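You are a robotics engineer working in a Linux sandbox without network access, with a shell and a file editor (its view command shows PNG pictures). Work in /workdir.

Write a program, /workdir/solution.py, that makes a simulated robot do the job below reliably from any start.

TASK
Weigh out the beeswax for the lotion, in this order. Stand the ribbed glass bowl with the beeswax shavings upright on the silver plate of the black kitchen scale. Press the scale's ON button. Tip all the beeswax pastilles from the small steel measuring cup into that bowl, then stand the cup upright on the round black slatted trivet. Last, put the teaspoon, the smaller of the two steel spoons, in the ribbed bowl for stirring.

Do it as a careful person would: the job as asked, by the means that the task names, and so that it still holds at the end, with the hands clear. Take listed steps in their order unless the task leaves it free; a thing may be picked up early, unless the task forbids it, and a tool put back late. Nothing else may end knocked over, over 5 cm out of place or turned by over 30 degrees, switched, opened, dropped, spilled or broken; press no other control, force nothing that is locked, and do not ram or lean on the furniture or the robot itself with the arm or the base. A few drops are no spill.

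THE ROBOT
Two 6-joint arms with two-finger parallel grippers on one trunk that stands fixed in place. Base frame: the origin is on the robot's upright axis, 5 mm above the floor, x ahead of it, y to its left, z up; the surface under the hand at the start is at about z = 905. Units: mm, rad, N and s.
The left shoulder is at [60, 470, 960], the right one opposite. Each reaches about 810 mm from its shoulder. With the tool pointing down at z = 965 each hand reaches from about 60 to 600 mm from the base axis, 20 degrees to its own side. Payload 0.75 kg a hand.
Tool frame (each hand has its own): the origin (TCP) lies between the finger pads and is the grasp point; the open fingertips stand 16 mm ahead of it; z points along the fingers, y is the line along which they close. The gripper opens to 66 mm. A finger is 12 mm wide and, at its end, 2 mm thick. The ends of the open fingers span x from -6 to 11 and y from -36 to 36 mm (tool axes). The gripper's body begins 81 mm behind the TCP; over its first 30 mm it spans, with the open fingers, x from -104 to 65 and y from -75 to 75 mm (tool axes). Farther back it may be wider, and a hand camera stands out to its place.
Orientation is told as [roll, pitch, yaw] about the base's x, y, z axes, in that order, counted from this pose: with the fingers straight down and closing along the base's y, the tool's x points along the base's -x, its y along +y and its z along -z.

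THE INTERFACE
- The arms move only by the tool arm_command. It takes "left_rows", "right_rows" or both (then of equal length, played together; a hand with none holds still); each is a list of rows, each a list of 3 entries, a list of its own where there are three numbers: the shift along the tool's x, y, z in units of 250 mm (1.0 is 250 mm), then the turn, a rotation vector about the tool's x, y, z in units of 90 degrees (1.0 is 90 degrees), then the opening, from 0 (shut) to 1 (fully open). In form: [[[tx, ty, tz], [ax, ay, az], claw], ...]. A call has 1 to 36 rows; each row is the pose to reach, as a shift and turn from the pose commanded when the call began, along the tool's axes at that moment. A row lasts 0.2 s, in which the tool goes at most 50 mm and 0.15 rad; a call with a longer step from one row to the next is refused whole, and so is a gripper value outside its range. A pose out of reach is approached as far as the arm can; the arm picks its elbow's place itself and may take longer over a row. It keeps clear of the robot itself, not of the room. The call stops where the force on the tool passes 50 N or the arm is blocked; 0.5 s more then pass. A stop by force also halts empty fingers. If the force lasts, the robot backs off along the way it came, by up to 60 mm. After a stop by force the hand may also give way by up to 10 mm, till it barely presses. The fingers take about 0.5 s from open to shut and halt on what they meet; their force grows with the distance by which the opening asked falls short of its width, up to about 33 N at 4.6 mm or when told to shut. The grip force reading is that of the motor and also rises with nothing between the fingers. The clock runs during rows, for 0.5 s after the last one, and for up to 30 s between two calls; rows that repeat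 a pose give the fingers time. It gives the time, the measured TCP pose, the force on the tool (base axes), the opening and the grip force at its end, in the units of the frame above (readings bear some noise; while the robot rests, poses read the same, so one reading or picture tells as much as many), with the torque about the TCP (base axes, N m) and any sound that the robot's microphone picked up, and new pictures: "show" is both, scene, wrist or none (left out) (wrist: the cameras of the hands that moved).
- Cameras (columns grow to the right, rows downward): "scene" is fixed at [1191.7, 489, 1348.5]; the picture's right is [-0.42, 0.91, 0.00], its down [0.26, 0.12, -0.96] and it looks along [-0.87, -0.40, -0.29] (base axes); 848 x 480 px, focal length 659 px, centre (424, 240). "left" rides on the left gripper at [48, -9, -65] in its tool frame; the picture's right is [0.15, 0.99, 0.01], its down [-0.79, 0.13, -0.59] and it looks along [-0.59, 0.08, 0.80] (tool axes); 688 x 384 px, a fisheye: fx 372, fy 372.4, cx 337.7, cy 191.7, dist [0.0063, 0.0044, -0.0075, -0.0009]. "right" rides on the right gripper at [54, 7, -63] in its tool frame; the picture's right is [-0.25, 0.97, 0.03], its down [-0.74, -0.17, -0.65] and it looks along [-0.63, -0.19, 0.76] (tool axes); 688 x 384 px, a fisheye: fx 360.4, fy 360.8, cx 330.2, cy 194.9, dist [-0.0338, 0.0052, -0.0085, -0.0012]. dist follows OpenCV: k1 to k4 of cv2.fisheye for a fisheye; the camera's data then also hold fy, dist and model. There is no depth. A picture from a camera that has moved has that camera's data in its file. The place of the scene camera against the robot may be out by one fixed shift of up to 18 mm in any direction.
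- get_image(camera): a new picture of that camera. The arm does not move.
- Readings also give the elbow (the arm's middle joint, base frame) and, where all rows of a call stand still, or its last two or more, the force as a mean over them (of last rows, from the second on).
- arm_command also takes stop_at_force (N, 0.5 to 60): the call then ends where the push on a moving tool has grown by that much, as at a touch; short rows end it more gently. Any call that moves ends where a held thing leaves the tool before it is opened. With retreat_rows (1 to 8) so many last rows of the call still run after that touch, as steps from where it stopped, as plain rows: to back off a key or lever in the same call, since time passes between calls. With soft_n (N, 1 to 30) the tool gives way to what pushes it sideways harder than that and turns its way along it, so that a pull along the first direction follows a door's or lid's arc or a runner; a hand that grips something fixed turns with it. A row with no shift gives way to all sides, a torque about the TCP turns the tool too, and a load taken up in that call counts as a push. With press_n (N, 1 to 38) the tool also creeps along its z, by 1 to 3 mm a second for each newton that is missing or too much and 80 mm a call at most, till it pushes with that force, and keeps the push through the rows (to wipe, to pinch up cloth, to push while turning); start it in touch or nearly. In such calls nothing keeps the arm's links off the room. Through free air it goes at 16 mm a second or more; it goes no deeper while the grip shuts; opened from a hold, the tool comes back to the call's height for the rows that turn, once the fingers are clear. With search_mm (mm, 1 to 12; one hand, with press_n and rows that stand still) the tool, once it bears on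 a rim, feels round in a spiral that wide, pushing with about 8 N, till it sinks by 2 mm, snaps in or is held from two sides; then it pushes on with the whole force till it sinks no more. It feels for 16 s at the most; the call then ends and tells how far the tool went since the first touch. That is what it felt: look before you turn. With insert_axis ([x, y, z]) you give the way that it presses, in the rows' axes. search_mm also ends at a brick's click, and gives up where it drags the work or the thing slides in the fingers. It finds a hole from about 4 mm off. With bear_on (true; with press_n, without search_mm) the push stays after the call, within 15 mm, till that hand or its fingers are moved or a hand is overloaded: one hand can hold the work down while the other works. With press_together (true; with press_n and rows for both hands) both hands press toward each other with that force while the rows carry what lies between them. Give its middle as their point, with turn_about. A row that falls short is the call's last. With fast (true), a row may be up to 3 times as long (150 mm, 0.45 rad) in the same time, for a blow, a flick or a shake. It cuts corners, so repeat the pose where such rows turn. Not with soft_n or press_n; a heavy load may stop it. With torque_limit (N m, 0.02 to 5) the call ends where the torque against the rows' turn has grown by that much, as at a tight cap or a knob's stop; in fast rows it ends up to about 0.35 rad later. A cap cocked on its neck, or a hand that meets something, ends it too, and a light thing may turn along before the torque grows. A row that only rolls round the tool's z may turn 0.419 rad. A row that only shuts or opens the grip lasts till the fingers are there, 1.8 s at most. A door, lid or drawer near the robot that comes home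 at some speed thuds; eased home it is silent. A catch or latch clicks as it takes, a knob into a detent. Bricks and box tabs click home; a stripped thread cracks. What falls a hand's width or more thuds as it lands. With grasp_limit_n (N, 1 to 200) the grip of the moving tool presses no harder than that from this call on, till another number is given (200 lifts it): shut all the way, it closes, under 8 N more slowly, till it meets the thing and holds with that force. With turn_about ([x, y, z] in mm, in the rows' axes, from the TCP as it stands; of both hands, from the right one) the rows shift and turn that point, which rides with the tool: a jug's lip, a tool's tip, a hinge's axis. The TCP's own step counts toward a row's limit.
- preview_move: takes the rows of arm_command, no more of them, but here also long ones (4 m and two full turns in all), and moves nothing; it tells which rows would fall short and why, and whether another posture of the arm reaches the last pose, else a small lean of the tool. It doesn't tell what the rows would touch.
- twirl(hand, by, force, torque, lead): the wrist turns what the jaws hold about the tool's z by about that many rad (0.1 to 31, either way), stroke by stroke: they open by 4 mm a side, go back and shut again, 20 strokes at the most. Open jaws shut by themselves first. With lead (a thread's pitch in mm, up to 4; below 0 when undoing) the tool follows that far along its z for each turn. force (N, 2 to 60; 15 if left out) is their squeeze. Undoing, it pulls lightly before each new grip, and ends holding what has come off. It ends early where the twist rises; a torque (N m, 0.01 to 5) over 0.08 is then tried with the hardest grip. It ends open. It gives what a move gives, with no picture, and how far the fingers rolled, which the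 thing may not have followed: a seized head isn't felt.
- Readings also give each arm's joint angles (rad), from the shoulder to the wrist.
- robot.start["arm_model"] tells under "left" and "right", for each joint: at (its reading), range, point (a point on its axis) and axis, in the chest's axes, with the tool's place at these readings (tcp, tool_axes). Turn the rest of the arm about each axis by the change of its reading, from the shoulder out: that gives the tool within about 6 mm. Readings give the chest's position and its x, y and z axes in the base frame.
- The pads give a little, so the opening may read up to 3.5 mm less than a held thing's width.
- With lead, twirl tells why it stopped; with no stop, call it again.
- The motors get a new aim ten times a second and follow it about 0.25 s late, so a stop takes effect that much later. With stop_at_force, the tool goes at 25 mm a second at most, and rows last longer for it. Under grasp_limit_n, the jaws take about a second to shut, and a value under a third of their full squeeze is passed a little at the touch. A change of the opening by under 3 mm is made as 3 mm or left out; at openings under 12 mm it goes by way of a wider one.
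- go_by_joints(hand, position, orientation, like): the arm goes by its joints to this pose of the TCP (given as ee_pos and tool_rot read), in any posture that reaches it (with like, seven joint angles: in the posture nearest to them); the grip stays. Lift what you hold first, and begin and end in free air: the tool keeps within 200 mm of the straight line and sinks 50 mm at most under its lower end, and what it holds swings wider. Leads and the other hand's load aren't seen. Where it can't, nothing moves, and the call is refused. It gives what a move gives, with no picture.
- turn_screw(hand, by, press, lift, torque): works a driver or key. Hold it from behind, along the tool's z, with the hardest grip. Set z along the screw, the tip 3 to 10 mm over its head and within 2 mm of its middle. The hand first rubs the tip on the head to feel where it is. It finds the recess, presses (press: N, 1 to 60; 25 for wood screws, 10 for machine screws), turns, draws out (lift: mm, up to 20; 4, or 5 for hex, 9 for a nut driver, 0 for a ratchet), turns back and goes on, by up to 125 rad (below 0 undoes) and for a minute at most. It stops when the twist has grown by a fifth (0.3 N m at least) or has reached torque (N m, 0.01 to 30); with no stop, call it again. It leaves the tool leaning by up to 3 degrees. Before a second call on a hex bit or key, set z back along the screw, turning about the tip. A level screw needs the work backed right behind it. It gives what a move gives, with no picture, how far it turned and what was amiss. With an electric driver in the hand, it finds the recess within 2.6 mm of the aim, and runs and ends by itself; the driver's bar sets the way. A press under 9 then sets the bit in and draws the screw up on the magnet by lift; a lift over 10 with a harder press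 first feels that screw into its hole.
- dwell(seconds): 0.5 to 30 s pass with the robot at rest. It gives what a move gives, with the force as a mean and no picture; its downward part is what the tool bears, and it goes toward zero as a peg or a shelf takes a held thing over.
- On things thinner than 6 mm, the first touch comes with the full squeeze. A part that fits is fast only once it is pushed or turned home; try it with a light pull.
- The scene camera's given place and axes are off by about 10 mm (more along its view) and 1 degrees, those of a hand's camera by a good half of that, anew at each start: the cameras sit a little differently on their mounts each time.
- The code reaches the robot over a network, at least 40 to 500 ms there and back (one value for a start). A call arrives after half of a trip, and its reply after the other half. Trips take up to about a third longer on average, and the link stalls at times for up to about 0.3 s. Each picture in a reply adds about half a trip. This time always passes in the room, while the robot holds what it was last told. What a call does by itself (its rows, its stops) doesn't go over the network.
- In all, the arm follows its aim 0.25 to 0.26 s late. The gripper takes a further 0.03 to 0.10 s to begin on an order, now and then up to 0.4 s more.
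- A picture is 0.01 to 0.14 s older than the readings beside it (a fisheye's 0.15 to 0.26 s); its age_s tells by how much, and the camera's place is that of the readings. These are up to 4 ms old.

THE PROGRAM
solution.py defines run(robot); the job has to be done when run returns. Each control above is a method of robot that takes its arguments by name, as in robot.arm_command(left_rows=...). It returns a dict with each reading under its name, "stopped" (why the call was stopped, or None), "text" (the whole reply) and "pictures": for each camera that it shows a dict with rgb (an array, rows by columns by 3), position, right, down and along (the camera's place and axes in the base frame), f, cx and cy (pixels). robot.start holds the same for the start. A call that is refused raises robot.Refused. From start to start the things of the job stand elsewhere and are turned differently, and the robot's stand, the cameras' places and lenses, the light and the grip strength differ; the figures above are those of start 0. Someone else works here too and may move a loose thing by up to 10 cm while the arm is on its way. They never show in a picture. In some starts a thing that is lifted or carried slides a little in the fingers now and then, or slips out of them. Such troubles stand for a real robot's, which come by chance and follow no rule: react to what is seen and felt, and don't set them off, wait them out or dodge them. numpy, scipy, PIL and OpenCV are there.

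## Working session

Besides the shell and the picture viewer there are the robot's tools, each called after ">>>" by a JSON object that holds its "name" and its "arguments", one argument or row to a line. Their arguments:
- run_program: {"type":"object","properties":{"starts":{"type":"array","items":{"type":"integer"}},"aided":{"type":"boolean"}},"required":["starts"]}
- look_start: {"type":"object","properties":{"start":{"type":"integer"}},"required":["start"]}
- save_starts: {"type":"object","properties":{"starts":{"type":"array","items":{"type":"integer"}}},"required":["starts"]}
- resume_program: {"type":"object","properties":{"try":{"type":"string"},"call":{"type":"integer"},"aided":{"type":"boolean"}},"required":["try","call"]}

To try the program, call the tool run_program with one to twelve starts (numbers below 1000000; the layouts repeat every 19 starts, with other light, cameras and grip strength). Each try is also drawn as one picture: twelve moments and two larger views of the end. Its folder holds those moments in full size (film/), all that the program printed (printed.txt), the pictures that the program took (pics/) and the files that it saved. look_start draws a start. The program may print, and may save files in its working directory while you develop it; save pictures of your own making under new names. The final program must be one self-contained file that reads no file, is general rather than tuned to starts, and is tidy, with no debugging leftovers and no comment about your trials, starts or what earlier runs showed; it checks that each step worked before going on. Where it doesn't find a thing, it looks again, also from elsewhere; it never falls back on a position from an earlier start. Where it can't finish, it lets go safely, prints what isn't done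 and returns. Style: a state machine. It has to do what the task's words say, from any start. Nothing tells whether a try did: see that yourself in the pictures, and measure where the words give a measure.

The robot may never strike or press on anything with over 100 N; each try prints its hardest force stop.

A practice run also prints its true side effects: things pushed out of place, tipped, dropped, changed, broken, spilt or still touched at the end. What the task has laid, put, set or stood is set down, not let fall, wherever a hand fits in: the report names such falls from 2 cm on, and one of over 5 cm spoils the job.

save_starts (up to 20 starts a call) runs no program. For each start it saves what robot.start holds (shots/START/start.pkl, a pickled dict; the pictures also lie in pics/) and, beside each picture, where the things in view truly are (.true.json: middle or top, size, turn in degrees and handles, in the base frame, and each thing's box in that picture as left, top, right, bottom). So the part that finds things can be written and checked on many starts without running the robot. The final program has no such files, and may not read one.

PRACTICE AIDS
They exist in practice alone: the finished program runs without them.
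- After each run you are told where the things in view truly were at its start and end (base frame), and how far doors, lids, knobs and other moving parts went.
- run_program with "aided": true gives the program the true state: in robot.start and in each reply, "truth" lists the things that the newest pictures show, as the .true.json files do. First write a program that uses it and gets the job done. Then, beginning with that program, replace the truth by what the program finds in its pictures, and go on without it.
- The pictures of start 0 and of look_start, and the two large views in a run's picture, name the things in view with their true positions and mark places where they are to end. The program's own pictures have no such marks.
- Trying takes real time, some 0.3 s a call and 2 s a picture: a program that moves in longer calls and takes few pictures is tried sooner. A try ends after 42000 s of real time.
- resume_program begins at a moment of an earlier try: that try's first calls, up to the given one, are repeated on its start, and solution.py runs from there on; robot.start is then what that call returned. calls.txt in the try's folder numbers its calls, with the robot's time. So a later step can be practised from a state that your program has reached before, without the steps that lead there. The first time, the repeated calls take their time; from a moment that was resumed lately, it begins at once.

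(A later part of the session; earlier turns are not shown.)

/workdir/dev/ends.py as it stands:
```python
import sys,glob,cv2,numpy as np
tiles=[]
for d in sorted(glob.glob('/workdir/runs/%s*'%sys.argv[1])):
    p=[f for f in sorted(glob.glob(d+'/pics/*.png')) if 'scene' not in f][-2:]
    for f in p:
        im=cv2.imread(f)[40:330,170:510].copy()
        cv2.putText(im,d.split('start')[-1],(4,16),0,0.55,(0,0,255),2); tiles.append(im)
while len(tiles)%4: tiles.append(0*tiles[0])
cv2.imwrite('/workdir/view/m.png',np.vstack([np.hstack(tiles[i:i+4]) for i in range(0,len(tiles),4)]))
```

View /workdir/view/m.png

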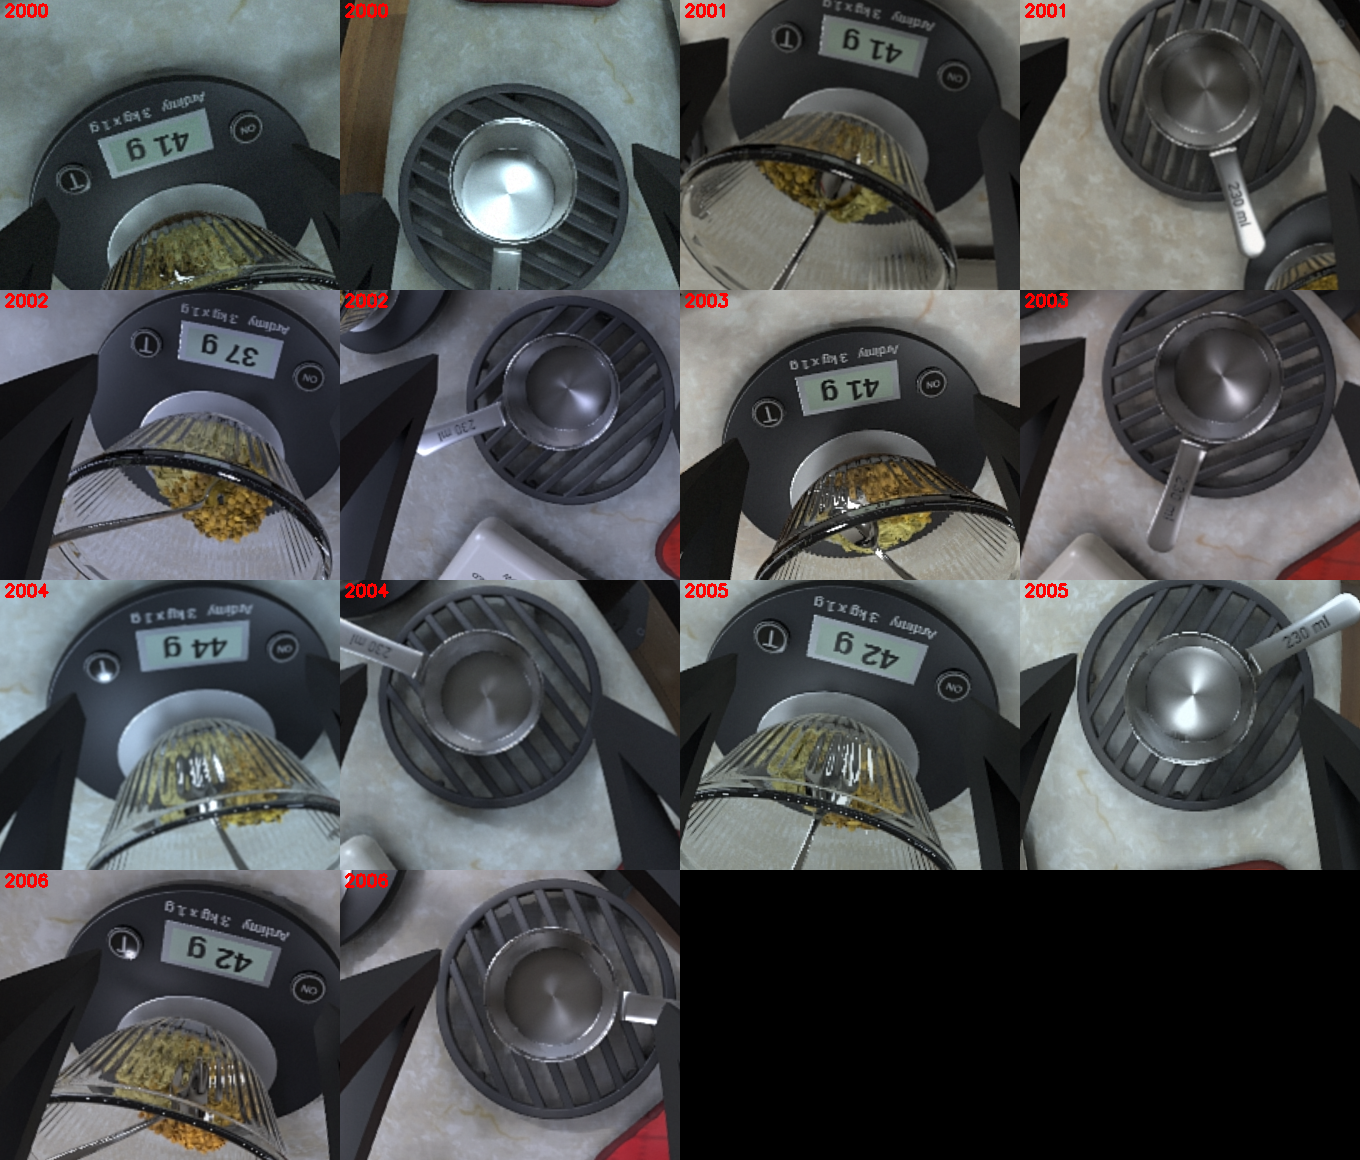

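>>> {"name": "run_program", "arguments": {
  "starts": [2007,2008,2009,2010,2011,2012,2013]
}}

```text
start 2007: the program ran to its end; ended at 506 s after 265 calls; force stops 0; side effects: none; picture: runs/028_start2007/film.png
truly, at the start (base frame, mm): ribbed glass bowl middle [445.0, -59.0, 953.0], turned -92.0 degrees; scale plate top [386.0, 104.0, 928.0], turned -101.0 degrees; scale power button middle [322.0, 164.0, 928.0], slid to -0.0 (shut 0.0, open 2.0); measuring cup middle [576.0, 136.0, 934.0], turned 165.0 degrees; trivet top [336.0, 373.0, 926.0], turned 18.0 degrees; teaspoon middle [299.0, -27.0, 916.0], turned 12.0 degrees; spoon middle [295.0, -527.0, 917.0], turned 69.0 degrees; tea tree bottle cap middle [393.0, -321.0, 969.0], turned -70.0 degrees; trivet middle [336.0, 373.0, 917.0], turned 18.0 degrees; timer dial middle [418.0, -581.0, 956.0], turned to 0.0 degrees (shut 0.0, open 355.0); kitchen timer middle [418.0, -581.0, 926.0], turned -107.0 degrees; tea tree oil bottle middle [393.0, -321.0, 940.0], turned -70.0 degrees; pot holder middle [384.0, 615.0, 914.0], turned -79.0 degrees; lotion jar lid middle [529.0, -483.0, 955.0], turned -52.0 degrees; lavender bottle cap middle [358.0, -229.0, 969.0], turned -94.0 degrees; hot plate dial middle [560.0, 426.0, 976.0], turned to 0.0 degrees (shut 0.0, open 165.0)
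truly, at the end (base frame, mm): ribbed glass bowl middle [389.0, 97.0, 973.0], turned -81.0 degrees; scale power button middle [322.0, 164.0, 928.0], slid to -0.0 (shut 0.0, open 2.0); measuring cup middle [355.0, 404.0, 952.0], turned 57.0 degrees; trivet top [336.0, 372.0, 926.0], turned 18.0 degrees; teaspoon middle [398.0, 82.0, 981.0], turned 118.0 degrees; spoon middle [295.0, -527.0, 917.0], turned 69.0 degrees; tea tree bottle cap middle [393.0, -321.0, 969.0], turned -70.0 degrees; timer dial middle [418.0, -581.0, 956.0], turned to 0.0 degrees (shut 0.0, open 355.0); trivet middle [336.0, 372.0, 917.0], turned 18.0 degrees; tea tree oil bottle middle [393.0, -321.0, 940.0], turned -70.0 degrees; kitchen timer middle [418.0, -581.0, 926.0], turned -107.0 degrees; pot holder middle [384.0, 615.0, 914.0], turned -79.0 degrees; lotion jar lid middle [529.0, -483.0, 955.0], turned -52.0 degrees; lavender bottle cap middle [358.0, -229.0, 969.0], turned -94.0 degrees; hot plate dial middle [560.0, 426.0, 976.0], turned to 0.0 degrees (shut 0.0, open 165.0); lotion jar middle [529.0, -483.0, 933.0], turned -52.0 degrees
truly, parts that move: scale power button slides from 0 (shut) to 2 (open) mm: -0 at the start, -0 to 1 on the way, -0 at the end; timer dial turns from 0 (shut) to 355 (open) degrees: 0 at the start, 0 to 0 on the way, 0 at the end; hot plate dial turns from 0 (shut) to 165 (open) degrees: 0 at the start, 0 to 0 on the way, 0 at the end; scale tare button slides from 0 (shut) to 2 (open) mm: -0 at the start, -0 to -0 on the way, -0 at the end; left beater turns from 0 (shut) to 360 (open) degrees: 0 at the start, 0 to 0 on the way, 0 at the end
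The job is done.

start 2008: the program ran to its end; ended at 495 s after 261 calls; force stops 0; side effects: none; picture: runs/028_start2008/film.png
truly, at the start (base frame, mm): ribbed glass bowl middle [493.0, -45.0, 956.0], turned -84.0 degrees; scale plate top [418.0, 134.0, 931.0], turned -95.0 degrees; scale power button middle [348.0, 187.0, 931.0], slid to -0.0 (shut 0.0, open 2.0); measuring cup middle [625.0, 305.0, 937.0], turned 31.0 degrees; trivet top [349.0, 387.0, 929.0], turned 16.0 degrees; teaspoon middle [346.0, -19.0, 918.0], turned -156.0 degrees; trivet middle [349.0, 387.0, 920.0], turned 16.0 degrees; spoon middle [408.0, -537.0, 920.0], turned 78.0 degrees; pot holder middle [325.0, 622.0, 917.0], turned -98.0 degrees; tea tree bottle cap middle [470.0, -296.0, 972.0], turned -81.0 degrees; hot plate dial middle [547.0, 450.0, 979.0], turned to 0.0 degrees (shut 0.0, open 165.0); lavender bottle cap middle [425.0, -242.0, 972.0], turned -88.0 degrees; timer dial middle [532.0, -566.0, 959.0], turned to 0.0 degrees (shut 0.0, open 355.0); tea tree oil bottle middle [470.0, -296.0, 943.0], turned -81.0 degrees; lavender oil bottle middle [425.0, -242.0, 943.0], turned -88.0 degrees; kitchen timer middle [532.0, -566.0, 928.0], turned -99.0 degrees
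truly, at the end (base frame, mm): ribbed glass bowl middle [428.0, 137.0, 976.0], turned -69.0 degrees; scale power button middle [348.0, 187.0, 931.0], slid to -0.0 (shut 0.0, open 2.0); measuring cup middle [368.0, 346.0, 955.0], turned -65.0 degrees; trivet top [349.0, 387.0, 929.0], turned 16.0 degrees; teaspoon middle [445.0, 151.0, 985.0], turned -142.0 degrees; trivet middle [349.0, 387.0, 920.0], turned 16.0 degrees; spoon middle [408.0, -537.0, 920.0], turned 78.0 degrees; pot holder middle [325.0, 622.0, 917.0], turned -98.0 degrees; hot plate dial middle [547.0, 450.0, 979.0], turned to 0.0 degrees (shut 0.0, open 165.0); tea tree bottle cap middle [470.0, -296.0, 972.0], turned -81.0 degrees; timer dial middle [532.0, -566.0, 959.0], turned to 0.0 degrees (shut 0.0, open 355.0); lavender bottle cap middle [425.0, -242.0, 972.0], turned -88.0 degrees; tea tree oil bottle middle [470.0, -296.0, 943.0], turned -81.0 degrees; kitchen timer middle [532.0, -566.0, 928.0], turned -99.0 degrees; lavender oil bottle middle [425.0, -242.0, 943.0], turned -88.0 degrees; lotion jar lid middle [612.0, -468.0, 958.0], turned -113.0 degrees
truly, parts that move: scale power button slides from 0 (shut) to 2 (open) mm: -0 at the start, -0 to 1.5 on the way, -0 at the end; hot plate dial turns from 0 (shut) to 165 (open) degrees: 0 at the start, 0 to 0 on the way, 0 at the end; timer dial turns from 0 (shut) to 355 (open) degrees: 0 at the start, 0 to 0 on the way, 0 at the end; scale tare button slides from 0 (shut) to 2 (open) mm: -0 at the start, -0 to -0 on the way, -0 at the end
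The job is done.

start 2009: the program ran to its end; ended at 601 s after 296 calls; force stops 0; side effects: none; picture: runs/028_start2009/film.png
truly, at the start (base frame, mm): ribbed glass bowl middle [512.0, -173.0, 965.0], turned -94.0 degrees; scale plate top [469.0, 24.0, 939.0], turned -84.0 degrees; scale power button middle [391.0, 63.0, 939.0], slid to -0.0 (shut 0.0, open 2.0); measuring cup middle [639.0, 78.0, 946.0], turned 179.0 degrees; trivet top [434.0, 243.0, 938.0], turned 78.0 degrees; teaspoon middle [367.0, -134.0, 927.0], turned 10.0 degrees; tea tree bottle cap middle [413.0, -392.0, 980.0], turned -145.0 degrees; lavender bottle cap middle [409.0, -340.0, 980.0], turned -102.0 degrees; tea tree oil bottle middle [413.0, -392.0, 951.0], turned -145.0 degrees; lavender oil bottle middle [409.0, -340.0, 951.0], turned -102.0 degrees; spoon middle [351.0, -640.0, 928.0], turned 65.0 degrees; pot holder middle [473.0, 513.0, 926.0], turned -76.0 degrees; coconut oil bowl middle [399.0, -247.0, 954.0], turned -94.0 degrees; timer dial middle [460.0, -693.0, 967.0], turned to 0.0 degrees (shut 0.0, open 355.0); coconut oil lump middle [421.0, -258.0, 932.0]; coconut oil lump middle [390.0, -234.0, 932.0]
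truly, at the end (base frame, mm): ribbed glass bowl middle [469.0, 29.0, 984.0], turned -54.0 degrees; scale plate top [469.0, 24.0, 939.0], turned -84.0 degrees; scale power button middle [391.0, 63.0, 939.0], slid to -0.0 (shut 0.0, open 2.0); measuring cup middle [442.0, 283.0, 964.0], turned 78.0 degrees; trivet top [434.0, 241.0, 938.0], turned 78.0 degrees; teaspoon middle [484.0, 38.0, 999.0], turned -130.0 degrees; tea tree bottle cap middle [413.0, -392.0, 980.0], turned -145.0 degrees; lavender bottle cap middle [409.0, -340.0, 980.0], turned -102.0 degrees; tea tree oil bottle middle [413.0, -392.0, 951.0], turned -145.0 degrees; lavender oil bottle middle [409.0, -340.0, 951.0], turned -102.0 degrees; spoon middle [351.0, -640.0, 928.0], turned 65.0 degrees; pot holder middle [473.0, 513.0, 926.0], turned -76.0 degrees; coconut oil bowl middle [399.0, -247.0, 954.0], turned -94.0 degrees; coconut oil lump middle [409.0, -273.0, 931.0]; coconut oil lump middle [421.0, -258.0, 932.0]; timer dial middle [460.0, -693.0, 967.0], turned to 0.0 degrees (shut 0.0, open 355.0)
truly, parts that move: scale power button slides from 0 (shut) to 2 (open) mm: -0 at the start, -0 to 0.6 on the way, -0 at the end; timer dial turns from 0 (shut) to 355 (open) degrees: 0 at the start, 0 to 0 on the way, 0 at the end; hot plate dial turns from 0 (shut) to 165 (open) degrees: 0 at the start, 0 to 0 on the way, 0 at the end; scale tare button slides from 0 (shut) to 2 (open) mm: -0 at the start, -0 to -0 on the way, -0 at the end; top island chest drawer slides from 0 (shut) to 475 (open) mm: 0 at the start, 0 to 0 on the way, 0 at the end
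The job is done.

start 2010: the program ran to its end; ended at 509 s after 266 calls; force stops 0; side effects: none; picture: runs/028_start2010/film.png
truly, at the start (base frame, mm): ribbed glass bowl middle [552.0, -376.0, 957.0], turned -84.0 degrees; scale plate top [411.0, 42.0, 931.0], turned -96.0 degrees; scale power button middle [342.0, 96.0, 931.0], slid to -0.0 (shut 0.0, open 2.0); measuring cup middle [666.0, -102.0, 938.0], turned 62.0 degrees; trivet top [442.0, -201.0, 930.0], turned 136.0 degrees; teaspoon middle [399.0, -356.0, 919.0], turned 6.0 degrees; coconut oil bowl middle [454.0, -469.0, 946.0], turned -84.0 degrees; coconut oil lump middle [443.0, -458.0, 925.0]; coconut oil lump middle [441.0, -490.0, 923.0]; coconut oil lump middle [469.0, -494.0, 923.0]; lavender bottle cap middle [507.0, -562.0, 972.0], turned -64.0 degrees; coconut oil lump middle [478.0, -477.0, 924.0]; tea tree bottle cap middle [495.0, -625.0, 972.0], turned -71.0 degrees; pot holder middle [385.0, 291.0, 918.0], turned -75.0 degrees; lavender oil bottle middle [507.0, -562.0, 943.0], turned -64.0 degrees; tea tree oil bottle middle [495.0, -625.0, 943.0], turned -71.0 degrees
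truly, at the end (base frame, mm): ribbed glass bowl middle [415.0, 43.0, 976.0], turned -40.0 degrees; scale plate top [411.0, 42.0, 931.0], turned -96.0 degrees; scale power button middle [342.0, 96.0, 931.0], slid to -0.0 (shut 0.0, open 2.0); measuring cup middle [475.0, -171.0, 956.0], turned 36.0 degrees; trivet top [444.0, -199.0, 930.0], turned 136.0 degrees; teaspoon middle [419.0, 62.0, 988.0], turned -120.0 degrees; coconut oil bowl middle [454.0, -469.0, 946.0], turned -84.0 degrees; coconut oil lump middle [443.0, -458.0, 925.0]; coconut oil lump middle [441.0, -490.0, 923.0]; lavender bottle cap middle [507.0, -562.0, 972.0], turned -64.0 degrees; coconut oil lump middle [469.0, -494.0, 923.0]; coconut oil lump middle [478.0, -477.0, 924.0]; tea tree bottle cap middle [495.0, -625.0, 972.0], turned -71.0 degrees; lavender oil bottle middle [507.0, -562.0, 943.0], turned -64.0 degrees; pot holder middle [385.0, 291.0, 918.0], turned -75.0 degrees; tea tree oil bottle middle [495.0, -625.0, 943.0], turned -71.0 degrees
truly, parts that move: scale power button slides from 0 (shut) to 2 (open) mm: -0 at the start, -0 to 1.1 on the way, -0 at the end; hot plate dial turns from 0 (shut) to 165 (open) degrees: 0 at the start, 0 to 0 on the way, 0 at the end; scale tare button slides from 0 (shut) to 2 (open) mm: -0 at the start, -0 to -0 on the way, -0 at the end; top island chest drawer slides from 0 (shut) to 475 (open) mm: 0 at the start, 0 to 0 on the way, 0 at the end; second island chest drawer slides from 0 (shut) to 475 (open) mm: 0 at the start, 0 to 0 on the way, 0 at the end
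The job is done.

start 2011: the program ran to its end; ended at 544 s after 267 calls; force stops 0; side effects: none; picture: runs/028_start2011/film.png
truly, at the start (base frame, mm): ribbed glass bowl middle [563.0, -411.0, 960.0], turned 1.0 degrees; scale plate top [420.0, -264.0, 935.0], turned -97.0 degrees; scale power button middle [352.0, -208.0, 934.0], slid to -0.0 (shut 0.0, open 2.0); measuring cup middle [748.0, -324.0, 941.0], turned -8.0 degrees; trivet top [381.0, -11.0, 933.0], turned -59.0 degrees; teaspoon middle [321.0, -407.0, 922.0], turned 4.0 degrees; coconut oil bowl middle [343.0, -522.0, 949.0], turned -95.0 degrees; coconut oil lump middle [333.0, -508.0, 928.0]; lavender bottle cap middle [380.0, -606.0, 976.0], turned -76.0 degrees; coconut oil lump middle [325.0, -540.0, 926.0]; coconut oil lump middle [364.0, -533.0, 928.0]; coconut oil lump middle [352.0, -548.0, 927.0]; tea tree bottle cap middle [320.0, -655.0, 976.0], turned -82.0 degrees; lavender oil bottle middle [380.0, -606.0, 947.0], turned -76.0 degrees; scale tare button middle [341.0, -302.0, 934.0], slid to -0.0 (shut 0.0, open 2.0); tea tree oil bottle middle [320.0, -655.0, 947.0], turned -82.0 degrees
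truly, at the end (base frame, mm): ribbed glass bowl middle [421.0, -264.0, 979.0], turned 8.0 degrees; scale power button middle [352.0, -208.0, 934.0], slid to -0.0 (shut 0.0, open 2.0); measuring cup middle [411.0, 21.0, 959.0], turned 49.0 degrees; trivet top [381.0, -11.0, 933.0], turned -59.0 degrees; teaspoon middle [404.0, -257.0, 988.0], turned -19.0 degrees; coconut oil bowl middle [343.0, -522.0, 949.0], turned -95.0 degrees; lavender bottle cap middle [380.0, -606.0, 976.0], turned -76.0 degrees; coconut oil lump middle [333.0, -508.0, 928.0]; coconut oil lump middle [325.0, -540.0, 926.0]; coconut oil lump middle [364.0, -533.0, 928.0]; coconut oil lump middle [352.0, -548.0, 927.0]; tea tree bottle cap middle [320.0, -655.0, 976.0], turned -82.0 degrees; lavender oil bottle middle [380.0, -606.0, 947.0], turned -76.0 degrees; scale tare button middle [341.0, -302.0, 934.0], slid to -0.0 (shut 0.0, open 2.0); tea tree oil bottle middle [320.0, -655.0, 947.0], turned -82.0 degrees; shea butter bowl middle [475.0, -598.0, 949.0], turned -85.0 degrees
truly, parts that move: scale power button slides from 0 (shut) to 2 (open) mm: -0 at the start, -0 to 1.5 on the way, -0 at the end; scale tare button slides from 0 (shut) to 2 (open) mm: -0 at the start, -0 to -0 on the way, -0 at the end; hot plate dial turns from 0 (shut) to 165 (open) degrees: 0 at the start, 0 to 0 on the way, 0 at the end; top island chest drawer slides from 0 (shut) to 475 (open) mm: 0 at the start, 0 to 0 on the way, 0 at the end
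The job is done.

start 2012: the program ran to its end; ended at 507 s after 258 calls; force stops 0; side effects: none; picture: runs/028_start2012/film.png
truly, at the start (base frame, mm): ribbed glass bowl middle [427.0, -677.0, 961.0], turned -96.0 degrees; scale plate top [392.0, -245.0, 936.0], turned -102.0 degrees; scale power button middle [329.0, -184.0, 936.0], slid to -0.0 (shut 0.0, open 2.0); measuring cup middle [561.0, -487.0, 942.0], turned -126.0 degrees; trivet top [356.0, -474.0, 934.0], turned 130.0 degrees; teaspoon middle [281.0, -630.0, 923.0], turned -6.0 degrees; trivet middle [356.0, -474.0, 925.0], turned 130.0 degrees; scale tare button middle [310.0, -276.0, 936.0], slid to -0.0 (shut 0.0, open 2.0); kitchen scale middle [370.0, -241.0, 926.0], turned -102.0 degrees; coconut oil bowl middle [311.0, -748.0, 951.0], turned -96.0 degrees; coconut oil lump middle [302.0, -734.0, 929.0]; coconut oil lump middle [332.0, -760.0, 929.0]; coconut oil lump middle [293.0, -765.0, 927.0]; coconut oil lump middle [320.0, -774.0, 928.0]; lavender bottle cap middle [304.0, -839.0, 977.0], turned -52.0 degrees; hot plate dial middle [582.0, -204.0, 984.0], turned to 0.0 degrees (shut 0.0, open 165.0)
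truly, at the end (base frame, mm): ribbed glass bowl middle [393.0, -244.0, 981.0], turned -93.0 degrees; scale power button middle [329.0, -184.0, 936.0], slid to -0.0 (shut 0.0, open 2.0); measuring cup middle [330.0, -444.0, 960.0], turned 127.0 degrees; trivet top [358.0, -474.0, 934.0], turned 130.0 degrees; teaspoon middle [407.0, -233.0, 989.0], turned -144.0 degrees; trivet middle [358.0, -474.0, 925.0], turned 130.0 degrees; scale tare button middle [310.0, -276.0, 936.0], slid to -0.0 (shut 0.0, open 2.0); kitchen scale middle [370.0, -241.0, 926.0], turned -102.0 degrees; coconut oil bowl middle [311.0, -748.0, 951.0], turned -96.0 degrees; coconut oil lump middle [302.0, -734.0, 929.0]; coconut oil lump middle [332.0, -760.0, 929.0]; coconut oil lump middle [293.0, -765.0, 927.0]; coconut oil lump middle [320.0, -774.0, 928.0]; lavender bottle cap middle [304.0, -839.0, 977.0], turned -52.0 degrees; hot plate dial middle [582.0, -204.0, 984.0], turned to 0.0 degrees (shut 0.0, open 165.0)
truly, parts that move: scale power button slides from 0 (shut) to 2 (open) mm: -0 at the start, -0 to 1.5 on the way, -0 at the end; scale tare button slides from 0 (shut) to 2 (open) mm: -0 at the start, -0 to -0 on the way, -0 at the end; hot plate dial turns from 0 (shut) to 165 (open) degrees: 0 at the start, 0 to 0 on the way, 0 at the end; top island chest drawer slides from 0 (shut) to 475 (open) mm: 0 at the start, 0 to 0 on the way, 0 at the end; second island chest drawer slides from 0 (shut) to 475 (open) mm: 0 at the start, 0 to 0 on the way, 0 at the end; left island cupboard door turns from 0 (shut) to 108 (open) degrees: 0 at the start, 0 to 0 on the way, 0 at the end
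The job is done.

start 2013: the program ran to its end; ended at 627 s after 299 calls; force stops 0; side effects: none; picture: runs/028_start2013/film.png
truly, at the start (base frame, mm): ribbed glass bowl middle [531.0, -173.0, 950.0], turned -91.0 degrees; scale plate top [466.0, -14.0, 925.0], turned -93.0 degrees; scale power button middle [394.0, 37.0, 925.0], slid to -0.0 (shut 0.0, open 2.0); measuring cup middle [651.0, 131.0, 931.0], turned 78.0 degrees; trivet top [419.0, 241.0, 923.0], turned 5.0 degrees; teaspoon middle [335.0, -239.0, 912.0], turned 84.0 degrees; tea tree bottle cap middle [486.0, -390.0, 966.0], turned -114.0 degrees; pot holder middle [438.0, 451.0, 911.0], turned -97.0 degrees; lavender bottle cap middle [464.0, -335.0, 966.0], turned -73.0 degrees; tea tree oil bottle middle [486.0, -390.0, 937.0], turned -114.0 degrees; spoon middle [393.0, -644.0, 914.0], turned 54.0 degrees; coconut oil bowl middle [422.0, -254.0, 940.0], turned -91.0 degrees; coconut oil lump middle [445.0, -264.0, 918.0]; coconut oil lump middle [412.0, -241.0, 918.0]; trivet middle [419.0, 241.0, 914.0], turned 5.0 degrees; timer dial middle [507.0, -695.0, 953.0], turned to 0.0 degrees (shut 0.0, open 355.0)
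truly, at the end (base frame, mm): ribbed glass bowl middle [470.0, -9.0, 970.0], turned -63.0 degrees; scale plate top [466.0, -14.0, 925.0], turned -93.0 degrees; scale power button middle [394.0, 37.0, 925.0], slid to -0.0 (shut 0.0, open 2.0); measuring cup middle [381.0, 270.0, 949.0], turned 131.0 degrees; trivet top [419.0, 241.0, 923.0], turned 5.0 degrees; teaspoon middle [487.0, -4.0, 979.0], turned -159.0 degrees; tea tree bottle cap middle [486.0, -390.0, 966.0], turned -114.0 degrees; lavender bottle cap middle [464.0, -335.0, 966.0], turned -73.0 degrees; pot holder middle [438.0, 451.0, 911.0], turned -97.0 degrees; tea tree oil bottle middle [486.0, -390.0, 937.0], turned -114.0 degrees; lavender oil bottle middle [464.0, -335.0, 937.0], turned -73.0 degrees; spoon middle [393.0, -644.0, 914.0], turned 54.0 degrees; coconut oil bowl middle [422.0, -254.0, 940.0], turned -91.0 degrees; coconut oil lump middle [434.0, -279.0, 917.0]; coconut oil lump middle [445.0, -264.0, 918.0]; coconut oil lump middle [412.0, -241.0, 918.0]
truly, parts that move: scale power button slides from 0 (shut) to 2 (open) mm: -0 at the start, -0 to 1.5 on the way, -0 at the end; timer dial turns from 0 (shut) to 355 (open) degrees: 0 at the start, 0 to 0 on the way, 0 at the end; hot plate dial turns from 0 (shut) to 165 (open) degrees: 0 at the start, 0 to 0 on the way, 0 at the end; scale tare button slides from 0 (shut) to 2 (open) mm: -0 at the start, -0 to -0 on the way, -0 at the end; top island chest drawer slides from 0 (shut) to 475 (open) mm: 0 at the start, 0 to 0 on the way, 0 at the end
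The job is done.
```

```bash
cd /workdir && python dev/ends.py 028
```

```text
(no output)
```

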